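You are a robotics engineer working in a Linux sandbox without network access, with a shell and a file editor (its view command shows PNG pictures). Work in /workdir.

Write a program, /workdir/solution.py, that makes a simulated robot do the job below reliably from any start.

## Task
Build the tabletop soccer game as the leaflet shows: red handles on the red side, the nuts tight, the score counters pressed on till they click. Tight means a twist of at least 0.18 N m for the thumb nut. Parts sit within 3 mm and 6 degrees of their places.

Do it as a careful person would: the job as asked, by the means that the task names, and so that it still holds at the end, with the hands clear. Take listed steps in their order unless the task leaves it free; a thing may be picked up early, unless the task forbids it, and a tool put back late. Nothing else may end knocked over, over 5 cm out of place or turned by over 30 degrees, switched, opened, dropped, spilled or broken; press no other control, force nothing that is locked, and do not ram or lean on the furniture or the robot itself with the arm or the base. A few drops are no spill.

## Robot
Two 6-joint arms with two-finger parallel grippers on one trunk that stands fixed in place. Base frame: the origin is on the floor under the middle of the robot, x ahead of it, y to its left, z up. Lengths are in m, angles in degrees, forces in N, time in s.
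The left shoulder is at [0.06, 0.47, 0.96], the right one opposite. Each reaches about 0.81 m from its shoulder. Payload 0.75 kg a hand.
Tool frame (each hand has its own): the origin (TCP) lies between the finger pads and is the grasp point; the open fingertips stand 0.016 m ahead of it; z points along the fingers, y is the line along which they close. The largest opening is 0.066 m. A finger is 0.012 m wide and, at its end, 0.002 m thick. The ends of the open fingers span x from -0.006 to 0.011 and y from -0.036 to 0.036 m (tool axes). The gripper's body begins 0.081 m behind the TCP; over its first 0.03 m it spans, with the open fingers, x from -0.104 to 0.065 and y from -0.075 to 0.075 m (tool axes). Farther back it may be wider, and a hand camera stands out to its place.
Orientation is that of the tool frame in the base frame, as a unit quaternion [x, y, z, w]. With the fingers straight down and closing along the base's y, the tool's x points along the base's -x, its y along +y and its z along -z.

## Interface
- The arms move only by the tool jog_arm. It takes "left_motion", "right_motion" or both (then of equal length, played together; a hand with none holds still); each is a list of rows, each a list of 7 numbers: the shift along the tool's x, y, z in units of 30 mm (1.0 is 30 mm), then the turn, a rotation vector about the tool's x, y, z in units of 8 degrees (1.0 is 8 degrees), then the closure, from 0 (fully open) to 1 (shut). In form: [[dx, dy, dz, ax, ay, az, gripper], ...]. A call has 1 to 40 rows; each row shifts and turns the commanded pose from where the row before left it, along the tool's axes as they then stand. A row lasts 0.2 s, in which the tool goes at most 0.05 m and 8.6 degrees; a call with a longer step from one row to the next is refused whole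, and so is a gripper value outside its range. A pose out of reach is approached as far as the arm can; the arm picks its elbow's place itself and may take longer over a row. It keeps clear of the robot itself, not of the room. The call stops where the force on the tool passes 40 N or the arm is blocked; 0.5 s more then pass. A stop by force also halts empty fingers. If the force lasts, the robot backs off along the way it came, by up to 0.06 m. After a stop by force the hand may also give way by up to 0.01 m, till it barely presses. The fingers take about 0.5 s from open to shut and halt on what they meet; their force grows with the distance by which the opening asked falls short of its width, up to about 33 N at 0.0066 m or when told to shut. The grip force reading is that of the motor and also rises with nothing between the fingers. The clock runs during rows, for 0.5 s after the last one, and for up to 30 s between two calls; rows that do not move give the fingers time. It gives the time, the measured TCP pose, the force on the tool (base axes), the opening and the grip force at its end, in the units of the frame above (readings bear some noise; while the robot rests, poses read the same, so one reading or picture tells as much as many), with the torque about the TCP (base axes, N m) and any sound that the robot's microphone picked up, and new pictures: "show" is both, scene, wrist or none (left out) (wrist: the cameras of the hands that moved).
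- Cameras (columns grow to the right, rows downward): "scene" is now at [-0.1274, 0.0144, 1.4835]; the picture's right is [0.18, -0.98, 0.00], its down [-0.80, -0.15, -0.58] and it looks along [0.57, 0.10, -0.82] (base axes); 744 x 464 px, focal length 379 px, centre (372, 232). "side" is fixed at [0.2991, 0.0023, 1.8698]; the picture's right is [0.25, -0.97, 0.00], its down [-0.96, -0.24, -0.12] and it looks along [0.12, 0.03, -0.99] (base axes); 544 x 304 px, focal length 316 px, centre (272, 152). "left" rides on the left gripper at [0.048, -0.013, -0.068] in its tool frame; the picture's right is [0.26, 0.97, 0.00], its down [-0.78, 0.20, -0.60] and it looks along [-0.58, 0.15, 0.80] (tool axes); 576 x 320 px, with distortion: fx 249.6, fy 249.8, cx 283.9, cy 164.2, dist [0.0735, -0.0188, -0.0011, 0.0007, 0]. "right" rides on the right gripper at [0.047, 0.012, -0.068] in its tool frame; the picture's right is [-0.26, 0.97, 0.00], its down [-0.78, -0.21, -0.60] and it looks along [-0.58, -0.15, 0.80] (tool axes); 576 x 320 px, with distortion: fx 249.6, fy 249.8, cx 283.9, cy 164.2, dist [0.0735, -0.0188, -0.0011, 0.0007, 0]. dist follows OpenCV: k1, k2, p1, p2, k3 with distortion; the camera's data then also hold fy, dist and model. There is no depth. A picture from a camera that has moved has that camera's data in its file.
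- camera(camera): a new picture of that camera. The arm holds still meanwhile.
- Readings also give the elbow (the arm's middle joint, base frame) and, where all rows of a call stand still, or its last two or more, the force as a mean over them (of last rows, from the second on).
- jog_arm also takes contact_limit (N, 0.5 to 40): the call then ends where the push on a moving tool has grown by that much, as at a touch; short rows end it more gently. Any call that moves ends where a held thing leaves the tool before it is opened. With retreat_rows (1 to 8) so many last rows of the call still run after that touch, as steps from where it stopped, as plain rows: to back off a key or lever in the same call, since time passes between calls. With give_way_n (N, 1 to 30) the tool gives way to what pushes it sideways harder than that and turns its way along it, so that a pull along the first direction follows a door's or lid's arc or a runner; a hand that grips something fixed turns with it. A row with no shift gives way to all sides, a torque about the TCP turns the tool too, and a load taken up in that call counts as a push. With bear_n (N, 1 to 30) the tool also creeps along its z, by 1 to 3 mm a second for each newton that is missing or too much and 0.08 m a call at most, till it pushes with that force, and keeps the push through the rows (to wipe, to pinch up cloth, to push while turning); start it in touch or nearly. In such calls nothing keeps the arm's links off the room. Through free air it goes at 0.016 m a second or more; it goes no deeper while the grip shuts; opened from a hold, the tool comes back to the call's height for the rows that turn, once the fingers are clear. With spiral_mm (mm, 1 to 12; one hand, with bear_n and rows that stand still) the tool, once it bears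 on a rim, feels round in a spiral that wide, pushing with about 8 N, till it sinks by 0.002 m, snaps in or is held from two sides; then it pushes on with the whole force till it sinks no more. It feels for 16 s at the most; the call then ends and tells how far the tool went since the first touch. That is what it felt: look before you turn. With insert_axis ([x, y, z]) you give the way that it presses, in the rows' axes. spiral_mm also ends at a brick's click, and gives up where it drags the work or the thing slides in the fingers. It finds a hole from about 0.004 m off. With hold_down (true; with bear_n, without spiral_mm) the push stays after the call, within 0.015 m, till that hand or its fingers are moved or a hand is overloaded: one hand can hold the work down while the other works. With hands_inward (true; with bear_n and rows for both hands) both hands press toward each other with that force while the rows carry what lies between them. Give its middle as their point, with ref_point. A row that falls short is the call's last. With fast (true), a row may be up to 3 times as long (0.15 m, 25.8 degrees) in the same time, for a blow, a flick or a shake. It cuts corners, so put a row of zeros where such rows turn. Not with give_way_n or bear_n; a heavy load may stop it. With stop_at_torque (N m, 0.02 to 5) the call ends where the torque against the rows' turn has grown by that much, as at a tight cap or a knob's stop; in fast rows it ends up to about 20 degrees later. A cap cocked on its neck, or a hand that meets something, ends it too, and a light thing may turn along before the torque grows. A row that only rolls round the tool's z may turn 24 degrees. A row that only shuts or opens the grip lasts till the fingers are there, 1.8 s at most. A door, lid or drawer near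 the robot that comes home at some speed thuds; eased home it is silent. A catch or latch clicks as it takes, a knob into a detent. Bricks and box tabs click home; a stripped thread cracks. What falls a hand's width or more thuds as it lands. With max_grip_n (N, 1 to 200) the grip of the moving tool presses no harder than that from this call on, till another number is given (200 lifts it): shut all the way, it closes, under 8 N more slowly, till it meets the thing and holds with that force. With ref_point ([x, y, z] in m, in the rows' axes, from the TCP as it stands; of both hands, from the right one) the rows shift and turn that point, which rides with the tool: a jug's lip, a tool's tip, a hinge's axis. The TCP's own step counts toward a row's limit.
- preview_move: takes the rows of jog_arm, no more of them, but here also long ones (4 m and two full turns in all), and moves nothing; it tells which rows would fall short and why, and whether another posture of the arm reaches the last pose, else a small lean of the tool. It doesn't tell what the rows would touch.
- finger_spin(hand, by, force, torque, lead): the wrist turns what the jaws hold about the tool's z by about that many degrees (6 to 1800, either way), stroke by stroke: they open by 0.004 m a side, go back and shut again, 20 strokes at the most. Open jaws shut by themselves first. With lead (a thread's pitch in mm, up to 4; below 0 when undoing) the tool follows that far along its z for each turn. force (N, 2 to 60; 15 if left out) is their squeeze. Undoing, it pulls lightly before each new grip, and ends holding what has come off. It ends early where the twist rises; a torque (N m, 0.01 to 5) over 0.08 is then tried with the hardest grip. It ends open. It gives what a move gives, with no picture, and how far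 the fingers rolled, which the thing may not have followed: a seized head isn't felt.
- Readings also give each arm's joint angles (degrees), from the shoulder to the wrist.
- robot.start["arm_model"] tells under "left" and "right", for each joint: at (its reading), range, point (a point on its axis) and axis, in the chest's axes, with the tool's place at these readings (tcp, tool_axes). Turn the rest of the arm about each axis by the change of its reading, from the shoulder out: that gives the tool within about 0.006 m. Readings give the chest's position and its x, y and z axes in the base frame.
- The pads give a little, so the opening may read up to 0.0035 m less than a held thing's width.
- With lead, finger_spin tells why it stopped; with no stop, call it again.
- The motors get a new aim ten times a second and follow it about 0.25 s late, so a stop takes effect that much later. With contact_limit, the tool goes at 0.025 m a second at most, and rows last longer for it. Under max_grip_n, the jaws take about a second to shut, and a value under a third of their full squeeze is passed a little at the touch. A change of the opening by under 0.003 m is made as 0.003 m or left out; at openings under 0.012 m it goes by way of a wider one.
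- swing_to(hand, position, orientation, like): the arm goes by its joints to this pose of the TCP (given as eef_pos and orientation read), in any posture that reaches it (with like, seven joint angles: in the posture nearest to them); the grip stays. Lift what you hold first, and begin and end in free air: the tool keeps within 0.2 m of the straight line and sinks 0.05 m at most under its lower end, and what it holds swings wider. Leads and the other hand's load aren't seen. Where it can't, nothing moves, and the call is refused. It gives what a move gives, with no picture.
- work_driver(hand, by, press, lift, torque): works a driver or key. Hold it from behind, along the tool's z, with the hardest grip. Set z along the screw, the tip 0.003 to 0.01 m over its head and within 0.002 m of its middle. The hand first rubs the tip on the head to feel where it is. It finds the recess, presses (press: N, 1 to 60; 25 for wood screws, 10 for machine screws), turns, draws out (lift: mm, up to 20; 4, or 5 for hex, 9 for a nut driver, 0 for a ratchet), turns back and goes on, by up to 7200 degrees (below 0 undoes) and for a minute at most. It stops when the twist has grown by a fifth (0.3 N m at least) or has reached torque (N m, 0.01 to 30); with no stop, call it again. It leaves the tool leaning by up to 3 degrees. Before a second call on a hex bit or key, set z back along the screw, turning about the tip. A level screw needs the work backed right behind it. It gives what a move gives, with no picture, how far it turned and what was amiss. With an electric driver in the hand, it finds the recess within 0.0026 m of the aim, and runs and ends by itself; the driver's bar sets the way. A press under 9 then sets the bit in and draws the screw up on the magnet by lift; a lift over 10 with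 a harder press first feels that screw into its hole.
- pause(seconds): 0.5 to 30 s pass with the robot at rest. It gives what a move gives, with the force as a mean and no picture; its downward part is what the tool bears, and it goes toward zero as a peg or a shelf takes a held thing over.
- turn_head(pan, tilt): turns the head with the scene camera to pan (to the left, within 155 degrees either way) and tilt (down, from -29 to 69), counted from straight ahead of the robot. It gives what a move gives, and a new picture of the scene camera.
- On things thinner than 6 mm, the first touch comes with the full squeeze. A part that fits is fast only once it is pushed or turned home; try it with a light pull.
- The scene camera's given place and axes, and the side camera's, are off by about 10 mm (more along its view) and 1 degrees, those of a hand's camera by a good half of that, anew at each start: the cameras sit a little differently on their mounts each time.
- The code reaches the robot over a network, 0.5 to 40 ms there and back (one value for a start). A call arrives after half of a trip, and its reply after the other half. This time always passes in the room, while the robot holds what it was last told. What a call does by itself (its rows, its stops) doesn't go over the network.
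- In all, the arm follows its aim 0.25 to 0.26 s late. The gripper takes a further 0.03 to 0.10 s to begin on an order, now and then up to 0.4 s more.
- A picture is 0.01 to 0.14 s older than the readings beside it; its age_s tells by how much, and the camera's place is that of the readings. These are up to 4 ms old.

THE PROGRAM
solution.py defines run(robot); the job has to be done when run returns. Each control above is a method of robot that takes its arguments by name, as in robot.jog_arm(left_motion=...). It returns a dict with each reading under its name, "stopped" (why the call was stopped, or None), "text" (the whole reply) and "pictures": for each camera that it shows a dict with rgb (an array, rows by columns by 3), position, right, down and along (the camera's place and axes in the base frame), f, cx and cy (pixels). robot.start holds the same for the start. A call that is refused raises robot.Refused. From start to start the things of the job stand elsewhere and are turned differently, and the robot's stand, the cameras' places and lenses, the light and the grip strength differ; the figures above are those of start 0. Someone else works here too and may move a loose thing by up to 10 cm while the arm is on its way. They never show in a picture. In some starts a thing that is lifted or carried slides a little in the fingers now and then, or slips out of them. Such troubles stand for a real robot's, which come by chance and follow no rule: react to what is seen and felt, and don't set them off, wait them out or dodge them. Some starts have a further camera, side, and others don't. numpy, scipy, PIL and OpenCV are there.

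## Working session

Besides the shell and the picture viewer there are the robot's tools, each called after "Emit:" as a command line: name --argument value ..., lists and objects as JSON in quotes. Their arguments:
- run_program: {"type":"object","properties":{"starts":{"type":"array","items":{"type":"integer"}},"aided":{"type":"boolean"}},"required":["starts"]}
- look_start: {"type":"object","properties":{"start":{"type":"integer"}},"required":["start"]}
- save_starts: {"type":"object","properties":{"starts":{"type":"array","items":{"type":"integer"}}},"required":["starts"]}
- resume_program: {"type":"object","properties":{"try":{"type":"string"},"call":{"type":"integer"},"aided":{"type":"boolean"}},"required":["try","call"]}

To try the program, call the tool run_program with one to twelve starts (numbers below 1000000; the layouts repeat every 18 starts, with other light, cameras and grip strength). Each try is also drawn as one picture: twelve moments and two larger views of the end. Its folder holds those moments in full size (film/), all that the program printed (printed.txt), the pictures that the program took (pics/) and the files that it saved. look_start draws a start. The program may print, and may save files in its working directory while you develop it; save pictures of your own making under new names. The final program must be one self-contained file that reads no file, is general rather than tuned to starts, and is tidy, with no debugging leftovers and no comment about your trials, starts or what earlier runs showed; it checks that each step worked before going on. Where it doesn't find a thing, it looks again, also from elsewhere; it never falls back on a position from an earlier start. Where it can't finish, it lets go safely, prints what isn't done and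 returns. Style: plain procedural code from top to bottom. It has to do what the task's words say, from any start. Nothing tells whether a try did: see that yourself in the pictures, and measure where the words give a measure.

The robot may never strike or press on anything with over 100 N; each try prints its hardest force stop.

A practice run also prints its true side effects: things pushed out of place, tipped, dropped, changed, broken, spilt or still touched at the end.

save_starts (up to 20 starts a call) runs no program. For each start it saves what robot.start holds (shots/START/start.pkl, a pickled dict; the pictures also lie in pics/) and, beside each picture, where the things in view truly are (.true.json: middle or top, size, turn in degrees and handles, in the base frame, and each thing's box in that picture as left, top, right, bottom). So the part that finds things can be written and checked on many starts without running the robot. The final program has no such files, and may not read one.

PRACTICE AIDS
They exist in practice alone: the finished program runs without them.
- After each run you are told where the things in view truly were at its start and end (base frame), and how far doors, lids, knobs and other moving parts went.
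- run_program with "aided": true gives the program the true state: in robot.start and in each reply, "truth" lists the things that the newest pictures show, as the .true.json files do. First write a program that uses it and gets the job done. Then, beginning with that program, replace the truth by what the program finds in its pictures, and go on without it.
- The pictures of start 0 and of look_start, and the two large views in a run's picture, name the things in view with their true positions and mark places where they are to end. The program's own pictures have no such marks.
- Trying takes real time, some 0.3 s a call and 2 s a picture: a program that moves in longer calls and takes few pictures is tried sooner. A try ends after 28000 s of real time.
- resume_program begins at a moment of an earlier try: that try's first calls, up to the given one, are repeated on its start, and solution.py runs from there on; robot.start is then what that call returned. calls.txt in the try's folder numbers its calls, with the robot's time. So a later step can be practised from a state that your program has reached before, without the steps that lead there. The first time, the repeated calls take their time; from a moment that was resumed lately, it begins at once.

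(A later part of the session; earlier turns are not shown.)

```bash
cd /workdir; wc runs/034_start14/printed.txt; grep -v "^ v[0-9]*$" runs/034_start14/printed.txt | cut -c1-190 | head -210
```

```text
 1082 11356 61095 runs/034_start14/printed.txt
== checkpoint cal call 41 clock 139.3 cpu 37
    seen red goal 1.61 (554.6 -224.4 747.3 yaw 162.9 tilt 0.2) [-0.  2. -0.]
look red goal 1.61 (554.6 -224.4 747.3 yaw 162.9 tilt 0.2)
    seen board 1.61 (438.7 -248.6 739.0 yaw -89.5 tilt 0.4) [ 2.  1. -1.]
    seen nut 2 1.7 (573.4 -142.5 744.3 yaw 97.4 tilt 2.9) [ 3.  2. -4.]
    seen nut 3 1.72 (612.5 -300.8 740.1 yaw 112.7 tilt 14.6) [ 2.  1. -0.]
    seen blue goal 1.71 (429.7 -205.1 748.0 yaw -80.0 tilt 0.7) [-1.  3.  1.]
look blue goal 1.71 (429.7 -205.1 748.0 yaw -80.0 tilt 0.7)
    seen rail 1 1.52 (444.5 -351.1 754.5 yaw -0.4 tilt 3.7) [-0.  7.  7.]
    seen rail 2 1.43 (446.4 -302.4 745.7 yaw 1.1 tilt 14.0) [ 1.  2. -2.]
    seen nut 4 1.68 (512.1 -144.2 747.7 yaw -156.4 tilt 2.7) [-0.  2.  1.]
    seen red keeper rod 1.36 (430.7 372.4 797.8 yaw -99.0 tilt 10.3) [-0. -1. -1.]
look red keeper rod 1.36 (430.7 372.4 797.8 yaw -99.0 tilt 10.3)
    seen rack 1.55 (418.4 401.7 739.5 yaw -99.0 tilt 0.4) [-2. -0. -1.]
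    seen blue striker rod 1.26 (447.8 479.5 797.3 yaw -99.0 tilt 0.3) [ 0. -2. -2.]
look blue keeper rod 0.04 (468.2 453.4 758.3 yaw -80.4 tilt 87.9)
    seen blue keeper rod 1.21 (439.2 427.3 796.3 yaw -98.7 tilt 12.9) [-32. -40.  28.]
look blue keeper rod 1.21 (439.2 427.3 796.3 yaw -98.7 tilt 12.9)
    seen red striker rod 1.2 (423.0 319.9 798.8 yaw -98.7 tilt 1.4) [ 0.  0. -1.]
look red striker rod 1.2 (423.0 319.9 798.8 yaw -98.7 tilt 1.4)
    seen nut 1 1.74 (339.0 -194.2 748.0 yaw -37.6 tilt 1.2) [ 3.  1. -0.]
look nut 1 1.74 (339.0 -194.2 748.0 yaw -37.6 tilt 1.2)
    seen red counter 1.3 (344.9 -112.9 754.5 yaw 138.5 tilt 91.3) [-1.  1. -1.]
    seen blue counter 1.32 (309.0 -231.4 755.2 yaw 9.4 tilt 90.1) [ 1.  4. -2.]
look blue counter 1.32 (309.0 -231.4 755.2 yaw 9.4 tilt 90.1)
== checkpoint stock call 67 clock 235.6 cpu 61
    seen box 1.61 (445.2 82.1 740.1 yaw -89.5 tilt 0.3) [-0. -0.  0.]
look box 1.61 (445.2 82.1 740.1 yaw -89.5 tilt 0.3)
drag to (333.0 90.0 740.0 yaw -90.0 tilt 0.0) 31 reach 0.561
  stud left 1.71 [1.33 0.05 0.35]
  stud right 1.64 [0.91 0.53 0.03]
    seen box 1.63 (334.1 89.7 739.8 yaw -90.7 tilt 0.3) [ 1. -0. -0.]
look box 1.63 (334.1 89.7 739.8 yaw -90.7 tilt 0.3)
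== checkpoint box call 127 clock 343.6 cpu 70
look blue goal 1.65 (430.0 -204.5 747.9 yaw -80.1 tilt 0.7)
seating blue goal: across 201.4 above -2.6
plan blue goal right 0.0 1 0 (332.6 -35.3 750.0 yaw -90.7 tilt 0.0) True
  hover 1.7 [-0.3 -0.2  0.1  0.2  0.4 -0. ]
  down [-0.8 -0.9  0.3  0.   0.   0.2] [-5.9, -3.1, -0.5]
  shut 0.0371 [-1.5, -1.5, 0.2]
  in hand 1.65 [-0.1  0.1  0.1 -0.1  0.2  0. ] v13  box 1.85 [ 0.7  0.2  0.3 -0.1  0.  -0.1]
  in hand 1.58 [ 0.1  0.1 -0.1 -0.   0.  -0.1] v15  box 1.86 [-0.1 -0.2  0.1  0.  -0.   0. ]
    feel 0.4/3 -1.1/1 0.0/1 -1.0/1 -0.2/2 0.1/0 drift [-0.2 -0.2]
  in hand 1.6 [-0.1 -0.2  0.1  0.2 -0.  -0.1] v17  box 1.78 [-0.3 -0.  -0.1  0.  -0.  -0. ]
  try [0. 0.] landed [ 0.6  0.2 50.8] under rim 7.2 [-0.4  0.2  0.3]
    feel 1.1/2 1.1/2 1.6/2 1.6/2 1.5/2 1.8/2 2.0/3 4.6/7 drift [-0.6 -0.1]
  home -0.4 [-0.2 -0.1 -0.4 -0.  -0.   0.5]
look blue goal 1.71 (333.8 -37.8 750.5 yaw -90.2 tilt 2.8)
seating blue goal: across 0.7 above 1.2
== checkpoint blue_goal call 176 clock 421.1 cpu 77
look red goal 1.66 (554.3 -224.6 747.1 yaw 162.6 tilt 0.0)
seating red goal: across 533.1 above -3.1
plan red goal right 2.5 0 0 (332.9 -10.3 750.2 yaw 89.2 tilt 0.0) False
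  hover 1.68 [-0.7 -0.   0.  -0.3  0.3  0.2]
  down [ 1.2  0.3  3.3 -0.  -0.3  0.1] [2.8, 0.9, -0.5]
  shut 0.0371 [-1.3, 0.3, -0.8]
  in hand 1.52 [-0.1 -1.  -0.3  0.7 -0.2  0.3] v22    feel 1.1/2 0.6/2 0.8/3 1.7/6 2.9/7 drift [0.4 0.9]
  set down 4.4
look red goal 1.55 (335.0 -8.6 750.9 yaw 89.4 tilt 0.3)
seating red goal: across 223.7 above 0.7
plan red goal left 0.0 0 0 (335.8 215.3 750.0 yaw 89.3 tilt 0.0) True
  hover 1.59 [ 1.3  0.6  0.   1.  -0.3  0.2]
  down [ 1.1 -0.4  0.5 -0.1 -0.1  0.2] [3.1, -6.0, 0.6]
  shut 0.0371 [1.8, -2.7, 0.2]
  in hand 1.51 [-0.5  0.8 -0.3 -0.7 -0.3  0.1] v25  box 1.78 [ 0.4 -0.3 -0.1 -0.1  0.2 -0.1]
  in hand 1.52 [ 0.1 -0.2  0.1  0.1  0.   0.1] v27  box 1.83 [ 0.5 -0.6  0.1 -0.1  0.   0.1]
    feel 0.9/3 0.2/2 -0.2/2 0.0/3 0.6/3 drift [0.5 1. ]
  in hand 1.51 [-0.1 -0.3 -0.   0.3 -0.1 -0.2] v29  box 1.69 [-0.5  0.1  0.1 -0.1  0.  -0.1]
  try [0. 0.] landed [-0.3 -0.8 51.6] under rim 6.4 [-0.3  0.   0.2]
    feel 0.3/3 0.3/3 0.8/2 0.5/3 0.2/3 0.3/3 0.8/8 3.6/14 drift [-0.2  0.5]
  home 1.6 [ 0.8  0.4  1.7 -0.4 -0.   0.2]
look red goal 1.59 (336.8 215.0 749.8 yaw 89.4 tilt 0.4)
seating red goal: across 0.5 above 0.9
== checkpoint red_goal call 252 clock 552.7 cpu 88
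look red keeper rod 1.24 (431.4 372.6 797.1 yaw -98.9 tilt 10.5)
seating red keeper rod: across 220.8 above 2.4
plan red keeper rod left 0.2 11 0 (336.1 184.5 796.0 yaw -90.9 tilt 0.0) True
  hover 1.27 [ 0.3 -0.5  0.9  0.8 -0.6  0.2]
  down [-0.7  0.5 -1.   0.2  0.3  0.3] [-4.2, 2.7, -0.3]
  shut 0.0067 [1.0, -1.2, 0.4]
  in hand 1.58 [ 0.3  0.6  0.8  0.3  0.9 -0.5] v34  box 1.76 [0.  0.2 0.3 0.  0.2 0.1]
  in hand 1.41 [ 0.1  0.1 -0.3  0.1 -0.1 -0.2] v36  box 1.74 [-0.1  0.1 -0.   0.1  0.1 -0.1]
    feel -1.1/3 -1.5/1 -0.9/2 -0.7/2 -0.3/2 -0.4/2 -0.3/3 drift [-0.7  0.4]
  in hand 1.37 [-0.1  0.2 -0.4  0.1 -0.5 -0.2] v38  box 1.75 [ 0.2 -0.4  0.4 -0.1  0.1  0.1]
  try [0. 0.] landed [-1.2 -0.3  6.4] under rim 9.6 [ 0.4 -0.4  0.3]
    feel -0.2/2 -0.0/3 -0.9/2 -0.4/3 0.7/10 1.9/15 drift [-0.3  0.2]
  home -0.3 [-0.6  1.5 -0.1  0.4 -0.3  0.3]
look red keeper rod 1.25 (335.0 184.9 794.4 yaw -90.8 tilt 4.7)
seating red keeper rod: across 1.3 above -2.6
plan red keeper rod left 0.0 5 0 (335.6 184.2 796.0 yaw -90.7 tilt 0.0) True
  hover 1.27 [-0.4 -0.2  2.3  6.9  0.2 -0.2]
  down [-0.8  0.7 -0.4  0.   0.1 -0.1] [-1.4, 2.3, -1.2]
  shut 0.0067 [2.0, -3.2, -0.1]
  in hand 1.21 [ 0.1 -0.4 -1.2 -0.2  0.3 -0.1] v42  box 1.78 [-0.3  0.3  0.9 -0.1  0.2 -0.2]
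  in hand 1.28 [-0.1 -0.  -0.6 -0.8 -1.   0.2] v44  box 1.68 [ 0.1  0.1 -0.5  0.   0.  -0. ]
    feel 0.1/2 0.0/0 -1.0/2 -0.7/2 0.2/2 0.3/2 -0.6/3 drift [0.1 0.1]
  in hand 1.2 [ 0.1 -0.  -0.3 -0.4  0.1  0.4] v46  box 1.67 [-0.1 -0.2  0.3  0.1 -0.  -0.1]
  try [0. 0.] landed [ 0.  -0.1  5.7] under rim 10.3 [-0.2 -0.2 -0.3]
    feel 0.2/2 0.3/4 1.4/9 drift [-0.1  0.1]
  home 2.5 [-0.1  0.1  2.6 -0.3 -0.1 -0.3]
look red keeper rod 1.28 (335.7 185.0 796.6 yaw -91.0 tilt 9.0)
seating red keeper rod: across 0.5 above 0.2
== checkpoint red_keeper_rod call 321 clock 667.9 cpu 105
look blue keeper rod 1.27 (439.3 426.6 797.8 yaw -98.7 tilt 11.5)
seating blue keeper rod: across 498.4 above 2.5
plan blue keeper rod left 0.3 12 0 (328.8 -6.8 796.0 yaw 88.5 tilt 0.0) True
  hover 1.33 [ 0.7  0.2  0.3  0.1 -0.  -0.3]
  down [-0.8 -0.6 -1.  -0.   0.2  0. ] [-3.0, -0.2, -1.8]
  shut 0.0067 [0.3, -0.8, -1.0]
  in hand 1.4 [-0.2  0.3  0.4 -0.  -0.7 -0.1] v51  box 1.75 [ 2.9  1.4  0.6 -0.   0.3  0.6]
  in hand 1.32 [ 0.1  0.3  0.3  0.1  0.4 -0.2] v53  box 1.78 [-0.3 -0.4  0.2 -0.2  0.   0.1]
    feel -0.3/0 -0.6/1 -0.1/1 -0.4/2 0.1/3 -0.3/2 0.0/3 drift [0.  0.1]
  in hand 1.37 [ 0.3 -0.5 -1.  -0.  -0.2 -0. ] v55  box 1.76 [ 0.4  0.4  0.2 -0.  -0.1 -0.1]
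  try [0. 0.] landed [-0.3 -0.6  6.9] under rim 9.1 [-0.1  0.  -0. ]
    feel -0.1/2 0.4/2 -0.0/2 0.5/2 1.2/7 2.6/12 drift [ 0.  -0.5]
  home 0.6 [ 0.7 -0.9  0.5 -0.2 -0.1  0.1]
look blue keeper rod 1.25 (334.0 -5.0 796.0 yaw 89.3 tilt 10.7)
seating blue keeper rod: across 1.0 above -0.5
== checkpoint blue_keeper_rod call 365 clock 757.3 cpu 118
look blue striker rod 1.32 (447.4 479.5 796.3 yaw -98.8 tilt 1.1)
seating blue striker rod: across 439.1 above -0.4
plan blue striker rod left 0.0 1 0 (335.1 122.3 796.0 yaw 89.3 tilt 0.0) True
  hover 1.24 [ 0.6  0.   2.1 -1.6  0.4  0.1]
  down [-1.5  0.2 -1.1  0.   0.2 -0. ] [-2.5, 0.1, -1.2]
  shut 0.0067 [-0.5, 0.0, 0.9]
  in hand 1.15 [-0.2 -0.  -0.2  0.6 -0.8  0.2] v60  box 1.63 [-0.4 -0.3  0.7 -0.   0.2 -0.2]
  in hand 1.14 [ 0.  -0.2 -0.5 -0.2 -0.1 -0.2] v62  box 1.64 [-0.  -0.4  0.1 -0.  -0.  -0. ]
    feel 1.0/1 0.8/2 0.6/1 0.7/2 0.7/1 1.4/2 1.1/2 drift [-1.1  0.4]
  in hand 1.14 [-0.  -0.  -0.1 -0.5 -0.  -0.1] v64  box 1.57 [-0.2 -0.2 -0.1 -0.   0.   0. ]
  try [0. 0.] landed [1.2 0.9 7.3] under rim 8.7 [-0.4  0.1  0.1]
    feel 0.8/2 1.8/2 1.3/3 2.0/2 1.5/2 2.4/3 3.5/10 drift [-0.3 -0.1]
  home 1.2 [-1.3  1.2  1.2 -0.4  0.   0.1]
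look blue striker rod 1.31 (333.3 122.4 796.3 yaw 89.1 tilt 0.4)
seating blue striker rod: across 1.9 above -0.3
== checkpoint blue_striker_rod call 408 clock 840.1 cpu 131
look red striker rod 1.18 (422.5 318.9 798.2 yaw -98.8 tilt 0.9)
seating red striker rod: across 286.7 above 1.8
plan red striker rod left 0.0 1 0 (333.3 57.9 796.0 yaw -90.8 tilt 0.0) True
  hover 1.22 [ 0.7  0.5  0.4  0.8  0.2 -0. ]
  down [ 1.  -0.3  0.9  0.1 -0.1 -0. ] [1.3, -1.1, -0.6]
  shut 0.0067 [-0.8, -0.1, -0.2]
  in hand 1.25 [ 0.9 -0.1 -1.7  0.6  0.  -0.5] v69  box 1.63 [ 1.  -0.1  0.8 -0.1  0.4  0.1]
  in hand 1.19 [-0.  -0.3  0.3  0.1 -0.   0.5] v71  box 1.66 [ 0.3 -0.5 -0.2 -0.   0.  -0. ]
    feel 0.7/0 -0.9/2 0.3/1 1.4/2 2.0/3 1.1/2 1.0/1 drift [-0.7 -0.4]
  in hand 1.22 [ 0.2  0.2 -1.1 -0.3 -0.2 -1.2] v73  box 1.61 [-0.2  0.2  0.2  0.1 -0.   0. ]
  try [0. 0.] landed [ 0.5 -0.6  8.3] under rim 7.7 [-0.  -0.   1.2]
    feel 0.8/1 1.2/2 1.9/2 0.8/1 1.8/7 drift [0.1 0.2]
  home 2.7 [-0.5 -0.3  2.7 -0.1 -0.   1.2]
look red striker rod 1.23 (335.1 57.8 796.3 yaw -90.7 tilt 1.5)
seating red striker rod: across 0.4 above -0.3
== checkpoint red_striker_rod call 447 clock 911.4 cpu 143
look rail 1 1.46 (443.6 -349.6 754.1 yaw 0.2 tilt 2.6)
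seating rail 1: across 569.8 above -58.0
plan rail 1 right 3.1 3 0 (519.9 -209.5 746.5 yaw -0.8 tilt 0.0) False
  hover 1.66 [-2.4 -0.6  2.8 -4.3 -0.5  0.3]
  down [-1.3  0.3 -1.1 -0.2  0.2  0.4] [2.2, 1.4, -1.5]
  shut 0.019 [-1.2, 0.6, 0.8]
  in hand 1.71 [ 1.8  0.3  1.2 -1.8 -0.8 -0.2] v78    feel -1.4/3 -0.3/5 1.2/7 2.6/8 drift [-0.2 -1.1]
  set down 5.5
look rail 1 1.54 (518.8 -210.8 747.8 yaw -0.7 tilt 0.3)
seating rail 1: across 423.8 above -60.6
plan rail 1 right 0.1 15 15 (254.0 91.1 808.0 yaw -90.8 tilt 0.0) True
  hover 1.54 [ 0.1 -0.  -0.1  0.  -0.1  0. ]
  down [ 0.4 -0.  -0.5 -0.2 -0.1 -0.1] [2.3, 0.5, -0.8]
  shut 0.0194 [-1.7, -1.3, 0.7]
  in hand 1.55 [-0.6  0.4 -0.4 -0.3 -0.1 -0. ] v81  box 1.62 [-0.2  0.8  0.3  0.   0.   0.1]
  in hand 1.56 [-0.3 -0.1  0.3  0.  -0.1 -0.1] v83  box 1.66 [-0.2 -0.   0.   0.   0.1 -0. ]
    feel 0.8/2 0.1/2 0.1/3 0.4/3 -0.3/3 drift [0.3 0.1]
  in hand 1.51 [ 0.2  0.  -0.1  0.   0.1  0. ] v85  box 1.52 [-0.4 -0.1  0.  -0.1 -0.   0.1]
  try [0. 0.] landed [-0.4  1.  13.5] under rim 7.5 [ 0.1 -0.1 -0.4]
  in hand 1.54 [-0.1 -0.  -0.1 -0.  -0.1 -0. ] v87  box 1.47 [ 0.2 -0.2 -0.2 -0.   0.   0. ]
  far end 0 [ 125.84    0.46   14.2  -124.16    0.29   14.12]
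    feel -0.5/3 0.5/2 -0.4/2 0.1/2 0.5/2 2.0/9 4.7/14 drift [1.  1.2]
  home -0.3 [ 1.5  0.6  0.9  0.6 -0.2  0. ]
look rail 1 1.78 (255.2 90.2 808.8 yaw -90.9 tilt 0.5)
seating rail 1: across 1.3 above 2.9
plan rail 1 left 0.1 15 15 (254.1 90.5 808.0 yaw 89.1 tilt 0.0) True
  hover 1.52 [-1.   1.2  0.5 -0.   0.7  0.2]
  down [-0.1 -0.4  0.7 -0.   0.1 -0.3] [0.1, 0.2, -2.4]
  shut 0.0194 [1.8, -0.5, -0.5]
  in hand 1.52 [ 0.3  2.2  4.7 -0.5  1.5 -0.5] v91  box 1.49 [-0.5 -0.   0.3 -0.   0.1  0.1]
  in hand 1.52 [-0.3  0.2  0.8 -0.3  0.   0.1] v93  box 1.47 [-0.  0. -0. -0.  0. -0.]
    feel 0.3/2 0.1/2 -0.0/3 0.3/3 -0.1/2 drift [ 0.1 -0.3]
  in hand 1.54 [ 0.2  0.5 -0.5 -0.3  0.  -0.1] v95  box 1.4 [-0.3 -0.   0.   0.1  0.  -0. ]
  try [0. 0.] landed [-0.  -0.4 14. ] under rim 7.0 [ 0.4 -0.1  0.2]
  in hand 1.39 [ 0.2  0.1 -0.1 -0.   0.1 -0.1] v97  box 1.38 [-0.  -0.3 -0.  -0.1 -0.  -0.1]
  far end 0 [ 125.39   -0.77   15.03 -124.6    -2.86   13.63]
    feel 0.0/3 -0.4/3 0.5/4 0.9/4 0.8/4 3.2/15 drift [ 0.2 -1. ]
  home 1.0 [ 1.8 -0.6  0.4  0.3  0.1  0.4]
    seen rail 1 1.53 (253.8 90.8 819.6 yaw 88.6 tilt 4.4) [ 0.  1. 11.]
look rail 1 1.53 (253.8 90.8 819.6 yaw 88.6 tilt 4.4)
seating rail 1: across 2.3 above 20.8
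plan rail 1 right 0.1 11 15 (254.3 90.9 808.0 yaw -90.7 tilt 0.0) True
  hover 1.64 [-0.9  1.  -0.8 -0.1  2.8 -0.3]
  down [-0.4 -0.3 -0.2  0.  -0.1 -0.2] [2.2, 3.0, 0.3]
  shut 0.0195 [-0.8, -1.6, -1.5]
  in hand 1.58 [11.6 -2.7 24.5  0.3 12.5  1.4] v101  box 1.3 [ 4.7 -3.8  3.9 -0.2  3.   2.2]
  in hand 1.45 [17.   0.6 22.2  0.5 12.8 -0.7] v103  box 1.38 [-0.5 -3.1 -3.3  0.3 -2.8  1. ]
    feel 2.0/3 3.3/6 drift [0.9 1. ]
  in hand 1.4 [ 5.6 -1.6  5.6  0.3  3.6  0.7] v105  box 1.53 [ 0.3  0.4  0.2  0.  -0.1 -0. ]
  try [0. 0.] landed [-1.3  2.5 20.9] under rim 0.1 [-3.3 -0.2 -1.4]
    feel -0.1/2 -1.2/2 -1.4/2 -0.9/1 -0.7/2 drift [ 0.1 -1.3]
  in hand 1.37 [ 0.6 -0.5  0.4  0.2  0.3  0.3] v107  box 1.45 [ 0.  -0.2  0.  -0.  -0.  -0.1]
  try [0. 0.] landed [ 1.  -0.1 13.1] under rim 7.9 [-0.4 -0.1 -0.6]
  in hand 1.41 [ 0.4 -0.6 -0.7  0.2 -0.   0.1] v109  box 1.47 [-0.4 -0.1 -0.2  0.   0.1  0.2]
  far end 0 [ 126.28    1.08   15.26 -123.69    4.65   14.76]
    feel -0.8/2 -0.6/3 -1.1/3 -1.4/2 0.2/5 3.0/9 drift [ 0.3 -0.8]
  home 0.9 [ 3.6 -1.9  0.8 -0.  -0.6 -1. ]
look rail 1 1.63 (259.8 78.6 809.1 yaw -87.2 tilt 0.8)
seating rail 1: across 1.5 above 1.3
```

View /workdir/runs/034_start14/film.png

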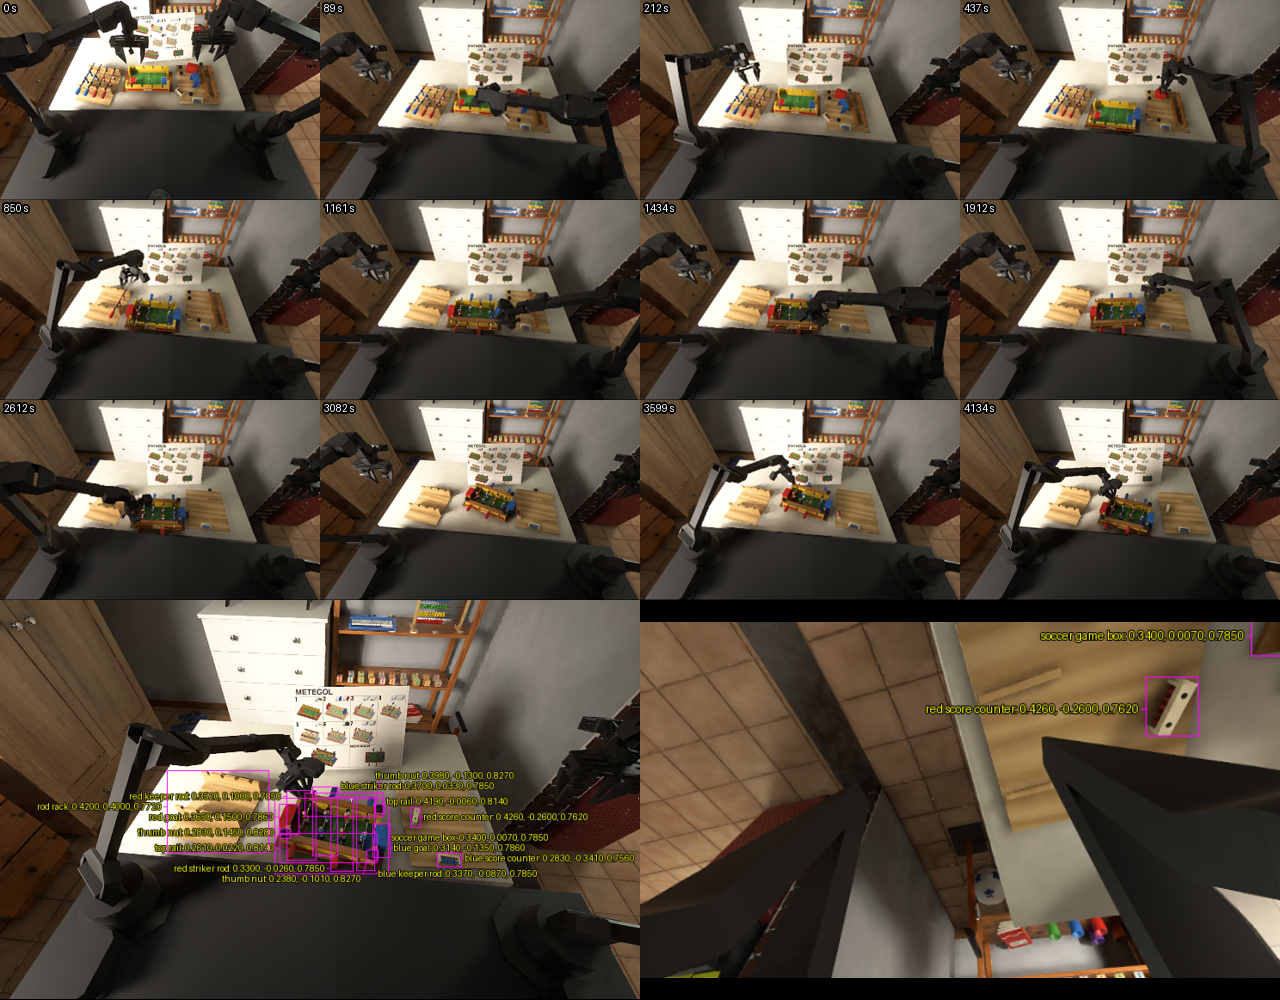

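```bash
cd /workdir; grep -v "^ v[0-9]*$" runs/034_start14/printed.txt | grep -v "^  in hand" | cut -c1-170 | sed -n 170,420p
```

```text
  far end 0 [ 126.28    1.08   15.26 -123.69    4.65   14.76]
    feel -0.8/2 -0.6/3 -1.1/3 -1.4/2 0.2/5 3.0/9 drift [ 0.3 -0.8]
  home 0.9 [ 3.6 -1.9  0.8 -0.  -0.6 -1. ]
look rail 1 1.63 (259.8 78.6 809.1 yaw -87.2 tilt 0.8)
seating rail 1: across 1.5 above 1.3
== checkpoint rail_1 call 604 clock 1201.6 cpu 182
    seen rail 2 1.45 (453.0 -287.7 743.4 yaw -179.4 tilt 18.2) [ 7. 11. -2.]
look rail 2 1.45 (453.0 -287.7 743.4 yaw -179.4 tilt 18.2)
seating rail 2: across 509.1 above -66.1
plan rail 2 right 10.6 18 0 (461.0 -237.2 747.4 yaw -177.6 tilt 0.0) False
  hover 1.69 [ -8.8  -7.4  10.6 -13.4  -0.2   0.1]
  down [ 1.8 -0.1  2.9  0.  -0.2 -0.1] [0.4, 0.2, -1.4]
  shut 0.019 [1.7, 0.5, -0.2]
  set down 3.9
look rail 2 1.55 (457.6 -236.8 747.3 yaw -177.5 tilt 7.1)
seating rail 2: across 460.9 above -61.5
plan rail 2 right 3.4 7 0 (461.0 -237.2 748.0 yaw -177.6 tilt 0.0) False
  hover 1.58 [ 0.2 -0.3  0.7 -6.2 -0.1 -0.1]
  down [-0.3  0.2 -0.3  0.1  0.1 -0. ] [-1.8, -0.9, -0.2]
  shut 0.0189 [-0.4, -0.4, -0.6]
  set down 3.8
look rail 2 1.57 (461.3 -236.8 746.9 yaw -178.0 tilt 0.6)
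seating rail 2: across 458.3 above -61.2
plan rail 2 right 1.5 15 15 (420.7 85.4 808.0 yaw -87.6 tilt 0.0) True
  hover 1.49 [-0.1  0.5  1.2 -0.6  0.4 -0.1]
  down [ 1.3  0.3  1.4  0.1 -0.3 -0.2] [0.7, 0.3, 0.0]
  shut 0.0194 [-2.5, -2.6, 0.0]
    feel 1.0/1 0.4/2 0.3/2 0.5/3 -0.9/2 drift [-1.7 -0.2]
  try [0. 0.] landed [-0.1 -1.2 12.9] under rim 8.1 [-0.1  0.4 -0.2]
  far end 0 [ 125.92   -0.5    14.24 -124.08   -0.89   13.1 ]
    feel 1.4/3 0.9/2 0.8/3 1.2/2 0.8/3 2.6/10 drift [-0.5  0.3]
  home 0.3 [-1.2 -0.4  0.8  0.2  0.3  0. ]
look rail 2 1.64 (420.5 85.7 808.7 yaw -87.5 tilt 3.4)
seating rail 2: across 0.9 above 1.0
== checkpoint rail_2 call 698 clock 1376.1 cpu 200
look nut 1 1.75 (338.5 -194.0 747.9 yaw -37.6 tilt 0.5)
seating nut 1: across 165.5 above -72.3
plan nut 1 right 0.0 1 0 (264.4 -46.0 820.0 yaw 122.5 tilt 0.0) True
  hover 1.66 [ 0.1  0.6 -0.   2.4  1.3  0. ]
  down [-0.7 -0.2 -0.7 -0.1  0.1 -0.1] [-1.5, -1.7, -0.1]
  shut 0.0254 [-1.1, 0.4, 0.2]
    feel 1.2/2 0.3/2 1.2/3 1.2/11 drift [-0.4 -0.5]
  try [0. 0.] landed [-0.5  0.   6.2] under rim 2.8 [-1.1 -0.8  0.5]
look nut 1 1.59 (264.3 -46.3 826.3 yaw 123.1 tilt 2.4)
seating nut 1: across 0.6 above 5.8
  box 1.48 [ 0.6  0.2 -0.9  0.1 -0.4  0.1]
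  nut 1.6 across 0.8 above 7.7 lean 0 tool [-0.76 -0.36 30.59]
    stroke 5.5 0.0258 [-0.7, -0.9, 1.3] 0.02 [-0.57  0.75 -1.63]
  box 1.45 [-0.2  0.4 -0.3  0.2 -0.1 -0. ]
  nut 1.63 across 0.6 above 7.8 lean 0 tool [-0.16  0.73 -0.38]
    stroke 5.4 0.0258 [-1.7, -5.1, 1.8] 0.01 [ 0.3  -0.1  -1.85]
  box 1.46 [ 0.4 -0.1 -0.2  0.1  0.1 -0. ]
  nut 1.55 across 0.4 above 7.1 lean 0 tool [-0.17  0.23 -0.07]
    stroke 5.4 0.0258 [-0.4, -2.4, 5.0] -0.01 [-0.57  0.46 -0.73]
  box 1.47 [-0.6  0.1 -0.1  0.   0.   0.1]
  nut 1.59 across 0.5 above 6.3 lean 0 tool [-0.07  0.09  0.41]
    stroke 4.8 0.0258 [-2.3, -0.2, 2.1] 0.04 [ 0.14  1.44 -2.61]
  box 1.49 [ 0.6  0.2  0.   0.  -0.1  0. ]
  nut 1.54 across 0.7 above 5.9 lean 0 tool [-0.1   1.85 -1.8 ]
    stroke 5.1 0.0259 [-0.4, -2.4, 5.3] 0.05 [-0.11 -0.28 -2.28]
  box 1.47 [-0.3 -0.3 -0.1 -0.1 -0.   0. ]
  nut 1.54 across 0.6 above 4.9 lean 0 tool [ 0.01  0.37 -1.1 ]
    stroke 4.8 0.0259 [-4.0, -9.4, 1.7] 0.02 [ 0.07  0.39 -0.91]
  box 1.47 [ 0.4 -0.1 -0.1 -0.1 -0.  -0.1]
  nut 1.58 across 0.6 above 3.9 lean 0 tool [0.35 0.49 0.56]
    stroke 7.0 0.0258 [-2.8, -4.6, 5.3] 0.02 [-0.09  1.08 -0.52]
  box 1.43 [-0.2  0.7  0.2  0.2  0.   0.1]
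  nut 1.52 across 0.7 above 3.7 lean 0 tool [0.38 1.3  0.18]
   [820 jog_arm] stopped in row 20 (right hand): the held thing left the tool; the commanded pose is now the measured one ['stopped in row 20 (right hand): the held thing
['left_eef_pos: [0.3012, 0.5033, 1.0521]', 'left_ft_force: [-0.6, -0.1, -0.6]', 'left_grasp_force: 0.0', 'right_eef_pos: [0.2612, -0.0503, 0.8399]', 'right_ft_force: [-0.
nut 1: the arm was stopped: stopped in row 20 (right hand): the held thing left the tool; the commanded pose is now the measured one
    seen nut 1 1.62 (262.2 -56.9 820.8 yaw 123.2 tilt 2.8) [ -2. -12.  -0.]
look nut 1 1.62 (262.2 -56.9 820.8 yaw 123.2 tilt 2.8)
seating nut 1: across 12.4 above 3.4
plan nut 1 right 0.0 3 0 (265.5 -44.6 820.0 yaw 122.6 tilt 0.0) True
  hover 1.51 [-0.   0.1 -0.6 -4.3 -0.5 -0. ]
  down [ 0.7 -0.2 -0.3 -0.2 -0.1 -0.1] [-0.3, -1.3, -0.8]
  shut 0.0259 [0.3, -1.0, 0.6]
nut 1: the box isn't where it was
   [848 jog_arm] stopped in row 20 (right hand): the held thing left the tool; the commanded pose is now the measured one ['stopped in row 20 (right hand): the held thing
['left_eef_pos: [0.2999, 0.5058, 1.0524]', 'left_ft_force: [1.3, -0.2, 0.0]', 'left_grasp_force: 0.1', 'right_eef_pos: [0.2953, -0.1093, 0.8551]', 'right_ft_force: [0.8, 
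nut 1: the arm was stopped: stopped in row 20 (right hand): the held thing left the tool; the commanded pose is now the measured one
look box 0.94 (340.8 83.8 740.0 yaw -87.4 tilt 0.0)
    seen box 1.06 (352.9 64.4 739.7 yaw -79.3 tilt 0.6) [ 12. -20.  -0.]
look box 1.06 (352.9 64.4 739.7 yaw -79.3 tilt 0.6)
look nut 1 0.85 (294.9 -103.9 740.5 yaw 12.0 tilt 3.4)
    seen board 1.59 (444.6 -251.7 739.6 yaw -89.8 tilt 0.2) [ 6. -4.  0.]
    seen blue counter 1.46 (313.2 -235.3 755.2 yaw 102.9 tilt 89.5) [ 5. -3. -0.]
look nut 1 1.02 (294.9 -103.9 740.5 yaw 12.0 tilt 3.4)
    seen red counter 1.23 (354.9 -114.5 744.4 yaw 100.0 tilt 14.2) [ 2. 13.  3.]
    forget nut 1 (294.9 -103.9 740.5 yaw 12.0 tilt 3.4)
    seen nut 1 1.62 (296.4 -74.2 820.3 yaw 127.7 tilt 1.0) [1. 3. 2.]
look nut 1 1.62 (296.4 -74.2 820.3 yaw 127.7 tilt 1.0)
seating nut 1: across 0.4 above 0.6
  box 1.46 [-0.3  0.6  0.9 -0.1 -0.1 -0. ]
  nut 1.53 across 0.2 above -0.2 lean 0 tool [ 0.96 -1.58 30.74]
  tighten 0.03 [ 0.03  0.09 -0.01  0.11  0.03] 0.0253
    stroke 6.1 0.0269 [0.6, -0.7, 2.2] 0.14 [-2.02 -1.11 -3.27]
  box 1.47 [-1.  -2.1 -0.4  0.  -0.  -0.4]
  nut 1.46 across 0.3 above 0.3 lean 0 tool [-0.29  1.19 -2.99]
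  tighten 0.0 [0.15 0.18 0.14 0.09 0.11 0.07] 0.0254
    stroke 5.2 0.0269 [1.0, 1.7, 0.3] 0.12 [-1.76 -0.44 -0.59]
  box 1.51 [-0.8 -0.7 -0.  -0.  -0.1 -0.2]
  nut 1.45 across 0.3 above 0.2 lean 0 tool [-1.07  0.27 -0.16]
  tighten 0.07 [0.1  0.1  0.1  0.1  0.04] 0.0258
   [929 jog_arm] stopped in row 7 (right hand): the held thing left the tool; the commanded pose is now the measured one ['stopped in row 7 (right hand): the held thing l
['left_eef_pos: [0.3001, 0.5071, 1.0523]', 'left_ft_force: [-0.2, -0.4, -0.3]', 'left_grasp_force: 0.1', 'right_eef_pos: [0.293, -0.0848, 0.8388]', 'right_ft_force: [0.6,
nut 1: the arm was stopped: stopped in row 7 (right hand): the held thing left the tool; the commanded pose is now the measured one
    seen nut 1 1.58 (287.8 -67.9 820.5 yaw 127.7 tilt 2.6) [-5.  8.  0.]
look nut 1 1.58 (287.8 -67.9 820.5 yaw 127.7 tilt 2.6)
    seen box 1.31 (348.2 68.5 740.6 yaw -81.1 tilt 0.1) [-2.  6.  0.]
seating nut 1: across 0.4 above -0.5
  box 1.41 [ 0.   0.2 -0.2  0.1  0.  -0. ]
  nut 1.53 across 0.3 above -0.3 lean 0 tool [-0.28  0.07 29.53]
  tighten -0.01 [0.22 0.24 0.22 0.3 ] 0.0258
look nut 1 1.62 (287.8 -67.8 820.1 yaw 127.6 tilt 1.5)
seating nut 1: across 0.2 above -0.5
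== checkpoint nut_1 call 958 clock 1887.5 cpu 250
    seen nut 4 1.72 (517.6 -149.1 748.9 yaw -156.4 tilt 1.9) [ 5. -5.  1.]
look nut 4 1.72 (517.6 -149.1 748.9 yaw -156.4 tilt 1.9)
    seen nut 2 1.71 (577.7 -148.1 747.7 yaw 97.4 tilt 5.3) [ 4. -5.  2.]
seating nut 4: across 127.1 above -71.1
plan nut 4 right 0.2 3 5 (447.8 -43.0 820.0 yaw -96.2 tilt 0.0) True
  hover 1.6 [-0.2  0.1 -1.  -0.8 -1.8  0. ]
  down [-1.3 -1.2  0.1 -0.1  0.  -0.1] [-1.3, -0.4, -0.9]
  shut 0.0258 [-5.0, -3.8, -0.2]
    feel 1.2/2 1.3/2 1.7/8 drift [0.2 0.3]
  try [0. 0.] landed [-0.1  0.2  5.4] under rim 3.6 [ 1.9 -0.5 -0.3]
look nut 4 1.56 (448.4 -44.4 826.7 yaw -96.5 tilt 2.9)
seating nut 4: across 0.8 above 7.3
  box 1.71 [ 0.7  0.9 -0.   0.   0.   0. ]
  nut 1.64 across 0.3 above 6.7 lean 3 tool [-0.54 -0.67 30.12]
    stroke 5.4 0.0259 [-4.2, -4.2, 0.5] -0.02 [-1.95 -1.27 -1.48]
  box 1.69 [-0.9 -0.3 -0.3 -0.  -0.  -0.4]
  nut 1.56 across 0.4 above 6.0 lean 3 tool [-1.55 -0.18 -0.85]
    stroke 5.0 0.0259 [-5.7, -7.0, 0.1] 0.06 [-0.36  0.23 -1.74]
  box 1.7 [ 0.2  0.1 -0.   0.1  0.   0. ]
  nut 1.58 across 0.4 above 5.5 lean 3 tool [-0.95  0.1  -0.35]
    stroke 5.1 0.0259 [-3.6, -2.4, -0.4] 0.0 [-1.45 -1.01 -0.33]
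  box 1.67 [-0.7 -0.6  0.  -0.1  0.  -0.2]
  nut 1.62 across 0.4 above 4.5 lean 3 tool [-0.55 -0.13  2.05]
   [1030 jog_arm] stopped in row 17 (right hand): the held thing left the tool; the commanded pose is now the measured one ['stopped in row 17 (right hand): the held thin
['left_eef_pos: [0.3003, 0.5085, 1.052]', 'left_ft_force: [0.7, 0.0, 0.2]', 'left_grasp_force: 0.1', 'right_eef_pos: [0.4417, -0.0448, 0.8447]', 'right_ft_force: [-6.0, -
nut 4: the arm was stopped: stopped in row 17 (right hand): the held thing left the tool; the commanded pose is now the measured one
   [1034 swing_to] stopped (right hand): the held thing left the tool; the commanded pose is now the measured one ['stopped (right hand): the held thing left the tool; th
look nut 4 1.69 (449.6 -47.4 823.5 yaw -96.5 tilt 3.1)
seating nut 4: across 5.3 above 4.5
plan nut 4 right 0.1 4 5 (445.7 -44.6 820.0 yaw 8.2 tilt 0.0) True
  hover 1.55 [-0.  -0.4 -0.1 -1.8 -0.2  0.1]
  down [-0.6  0.  -0.2 -0.1  0.2 -0.1] [-5.5, -6.2, -1.7]
  shut 0.0253 [1.8, 2.1, 0.8]
    feel -7.2/-3 drift [ 0.4 -3.8]
  try [0. 0.] landed [ 0.3 -0.1  3.2] under rim 5.8 [-1.2 -1.5  1.1]
look nut 4 1.55 (444.0 -53.9 824.2 yaw 8.1 tilt 3.4)
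seating nut 4: across 0.8 above 4.7
  box 1.7 [ 0.4  0.4  0.   0.  -0.   0.1]
  nut 1.57 across 0.6 above 3.8 lean 1 tool [-1.25 -0.59 30.8 ]
    stroke 3.9 0.0259 [-4.3, -5.8, 1.4] -0.02 [-0.59  0.54 -4.  ]
  box 1.77 [ 0.3  0.1 -0.5 -0.1 -0.4 -0.3]
  nut 1.58 across 0.9 above 2.2 lean 1 tool [-0.22  1.64 -2.  ]
    stroke 5.1 0.0258 [-1.0, -0.2, -5.5] 0.01 [1.47 3.19 5.89]
  box 1.69 [ 0.9  0.4 -0.1 -0.  -0.1  0.4]
  nut 1.57 across 1.0 above 1.4 lean 1 tool [1.05 3.81 9.36]
   [1097 jog_arm] stopped in row 16 (right hand): the held thing left the tool; the commanded pose is now the measured one ['stopped in row 16 (right hand): the held thin
['left_eef_pos: [0.3002, 0.5099, 1.052]', 'left_ft_force: [-0.4, 0.5, 0.7]', 'left_grasp_force: 0.0', 'right_eef_pos: [0.4372, -0.0505, 0.8396]', 'right_ft_force: [-4.3, 
nut 4: the arm was stopped: stopped in row 16 (right hand): the held thing left the tool; the commanded pose is now the measured one
    seen nut 4 1.65 (454.9 -54.7 822.1 yaw 8.1 tilt 2.4) [ 9. -2.  1.]
look nut 4 1.65 (454.9 -54.7 822.1 yaw 8.1 tilt 2.4)
seating nut 4: across 10.7 above 2.1
plan nut 4 right 0.1 3 5 (444.8 -52.0 820.0 yaw -83.2 tilt 0.0) True
  hover 1.44 [ 0.4  0.3 -0.2  0.9 -0.2  0. ]
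  down [-0.3  0.2  1.1 -0.1  0.1 -0.1] [-5.9, -5.8, -1.0]
  shut 0.0256 [3.1, 4.4, 2.2]
    feel 2.3/-2 2.0/-2 2.6/-2 drift [ 1.7 -0.1]
  try [0. 0.] landed [ 0.7 -1.7  3.1] under rim 5.9 [ 2.4  0.4 -0.9]
    seen nut 4 1.65 (435.5 -68.6 822.4 yaw -87.9 tilt 1.5) [ 3. -0. -6.]
look nut 4 1.65 (435.5 -68.6 822.4 yaw -87.9 tilt 1.5)
seating nut 4: across 1.9 above -2.8
  box 1.54 [-0.2 -0.   0.4  0.9  0.4 -0.2]
  nut 1.6 across 1.2 above -1.4 lean 0 tool [ 1.17 -2.49 31.7 ]
  tighten 0.01 [0.08 0.01 0.04 0.07] 0.0258
    stroke 4.8 0.0264 [-0.6, 1.0, 1.2] 0.02 [-1.03  0.15 -3.69]
  box 1.75 [ 0.2 -0.3 -2.5 -0.   0.2 -0.7]
  nut 1.6 across 1.3 above -0.3 lean 0 tool [ 0.1   0.88 -1.9 ]
  tighten -0.04 [0.05 0.03 0.08 0.06] 0.0259
   [1172 jog_arm] stopped in row 14 (right hand): the held thing left the tool; the commanded pose is now the measured one ['stopped in row 14 (right hand): the held thin
['left_eef_pos: [0.3001, 0.5099, 1.052]', 'left_ft_force: [-0.3, 0.4, -0.8]', 'left_grasp_force: 0.1', 'right_eef_pos: [0.4271, -0.0779, 0.834]', 'right_ft_force: [-2.3, 
nut 4: the arm was stopped: stopped in row 14 (right hand): the held thing left the tool; the commanded pose is now the measured one
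    seen nut 4 1.55 (439.8 -69.0 819.3 yaw -87.9 tilt 1.8) [ 5.  1. -1.]
look nut 4 1.55 (439.8 -69.0 819.3 yaw -87.9 tilt 1.8)
seating nut 4: across 7.0 above -1.1
plan nut 4 right 0.0 2 0 (434.1 -70.1 820.0 yaw 122.2 tilt 0.0) True
  hover 1.53 [-0.8 -0.1  1.  -0.5 -0.3  0. ]
  down [-1.2  0.6 -0.2 -0.   0.3  0.1] [0.9, 1.7, -0.5]
  shut 0.0254 [1.3, -0.2, -0.3]
   [1192 jog_arm] stopped in row 19 (right hand): the held thing left the tool; the commanded pose is now the measured one ['stopped in row 19 (right hand): the held thin
['left_eef_pos: [0.3001, 0.5099, 1.052]', 'left_ft_force: [0.4, -0.6, 0.3]', 'left_grasp_force: 0.2', 'right_eef_pos: [0.4347, -0.0775, 0.886]', 'right_ft_force: [-1.9, -
nut 4: the arm was stopped: stopped in row 19 (right hand): the held thing left the tool; the commanded pose is now the measured one
    seen nut 4 1.65 (431.3 -62.5 821.8 yaw -88.6 tilt 3.4) [-4. 13. -7.]
look nut 4 1.65 (431.3 -62.5 821.8 yaw -88.6 tilt 3.4)
    seen box 1.38 (345.8 59.5 740.5 yaw -87.5 tilt 0.1) [-3.  8.  0.]
seating nut 4: across 1.0 above 1.0
  box 1.72 [ 0.1  0.  -1.5 -0.1  0.1 -0.1]
  nut 1.63 across 0.6 above 0.8 lean 0 tool [-1.77 -1.38 29.95]
  tighten 0.01 [0.09 0.17 0.19 0.18 0.24 0.25 0.29] 0.0253
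look nut 4 1.59 (431.8 -62.0 819.8 yaw -88.6 tilt 3.2)
seating nut 4: across 0.5 above 0.4
== checkpoint nut_4 call 1225 clock 2420.2 cpu 301
look nut 2 1.65 (578.0 -148.9 747.5 yaw 97.5 tilt 3.1)
seating nut 2: across 372.4 above -70.9
plan nut 2 right 3.5 28 30 (426.8 63.0 820.0 yaw -132.5 tilt 0.0) False
  hover 1.63 [ 1.3  0.  -0.3 -2.2 -4.  -0. ]
  down [ 0.1 -1.  -0.4 -0.2  0.2 -0. ] [-3.0, -2.6, -1.0]
  shut 0.0256 [-3.5, -1.9, 0.1]
  set down 3.9
look nut 2 1.67 (425.0 63.8 819.9 yaw -132.5 tilt 1.3)
seating nut 2: across 125.4 above -0.1
plan nut 2 left 0.0 1 0 (259.7 182.0 820.0 yaw 122.3 tilt 0.0) True
  hover 1.71 [ 0.2 -1.   0.4 -0.3  1.7  0. ]
  down [ 0.2 -0.1  4.2 -0.3 -0.2 -0.1] [0.4, 0.4, 0.5]
  shut 0.0258 [-3.1, 2.7, -0.2]
    feel 2.0/4 3.3/14 drift [-0.1 -0.1]
  try [0. 0.] landed [-0.  -0.6  8.7] under rim 0.3 [-0.6  0.3 -0.3]
    feel 3.3/11 drift [ 0.9 -1.2]
  try [0.   0.25] landed [-2.3 -0.8 11. ] under rim -2.0 [2.8 2.3 0.3]
    feel 2.4/8 drift [-0.1 -0.3]
  try [0.   0.25] landed [-0.6  0.6 10.5] under rim -1.5 [0.1 0.3 0.1]
    feel 3.2/13 drift [ 0.  -0.3]
  try [0.25 0.25] landed [ 1.3  1.3 11.1] under rim -2.1 [2.1 1.1 0.6]
    feel 3.0/3 2.8/2 3.4/11 drift [-0.4 -0.4]
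  try [0.25 0.  ] landed [ 0.  -0.1  7.7] under rim 1.3 [-0.9 -0.5  0.1]
    feel 2.1/4 1.7/2 1.5/6 2.6/9 drift [-0.2 -0.2]
  try [0.5  0.25] landed [ 0.  -0.1  7.5] under rim 1.5 [-0.8 -0.4  0. ]
    feel 1.9/4 0.9/3 1.8/8 2.8/9 drift [ 0.3 -0.4]
  try [1. 0.] landed [-0.1  0.1  8. ] under rim 1.0 [-1.2 -0.9 -0.3]
    feel 4.0/12 drift [ 0.5 -1.2]
  try [ 1.25 -0.25] landed [ 1.5 -0.7 10.6] under rim -1.6 [-0.5 -0.3  0.2]
    feel 3.2/9 drift [ 1.3 -1. ]
  try [-0.75 -1.  ] landed [-2.9 -2.2 10.5] under rim -1.5 [-0.5 -0.3  0.1]
    feel 2.0/6 3.1/10 drift [ 0.6 -1.8]
  try [0.   1.25] landed [-0.6  1.9 10.3] under rim -1.3 [-0.2 -0.2 -0.1]
    feel 2.4/7 3.5/9 drift [ 1.2 -0.9]
  try [-0.75 -1.  ] landed [-2.  -1.  10.2] under rim -1.2 [-0.2 -0.1  0.3]
    feel 1.8/13 drift [-0.1  0.3]
  try [ 0.  -1.5] landed [ 1.  -1.9 10.2] under rim -1.2 [ 0.1 -0.3  0. ]
    feel 1.1/5 -0.1/8 1.1/10 2.2/14 drift [-0.  -0.3]
  try [0.75 0.5 ] landed [-0.  -0.   7.2] under rim 1.8 [-0.9 -0.5  0.2]
look nut 2 1.62 (256.1 181.9 827.0 yaw 123.0 tilt 1.6)
seating nut 2: across 0.4 above 5.9
  box 1.51 [ 0.7 -0.2 -0.4 -0.1 -0.4 -0. ]
  nut 1.54 across 0.5 above 6.7 lean 0 tool [-2.12  1.02 28.84]
```

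```bash
cd /workdir; ls -la --time-style=full-iso runs/034_start14 | awk '{print $7,$9}' | grep -E "ck_|film|printed|calls" | cut -c1-8,19-; ls runs/034_start14/pics | wc -l; head -5 runs/034_start14/calls.txt | cut -c1-200
```

```text
00:00:00 calls.txt
10:11:15 ck_blue_goal.pkl
10:16:23 ck_blue_keeper_rod.pkl
10:17:44 ck_blue_striker_rod.pkl
10:10:07 ck_box.pkl
10:07:24 ck_cal.pkl
10:37:34 ck_nut_1.pkl
11:05:10 ck_nut_2.pkl
10:49:57 ck_nut_4.pkl
10:24:07 ck_rail_1.pkl
10:26:45 ck_rail_2.pkl
10:13:12 ck_red_goal.pkl
10:15:01 ck_red_keeper_rod.pkl
10:18:54 ck_red_striker_rod.pkl
10:08:35 ck_stock.pkl
11:35:14 film
00:00:00 film.png
11:33:32 printed.txt
592
1 0.8 s swing_to
2 1.5 s swing_to
3 6.5 s jog_arm
4 10.7 s jog_arm
5 11.8 s turn_head
```

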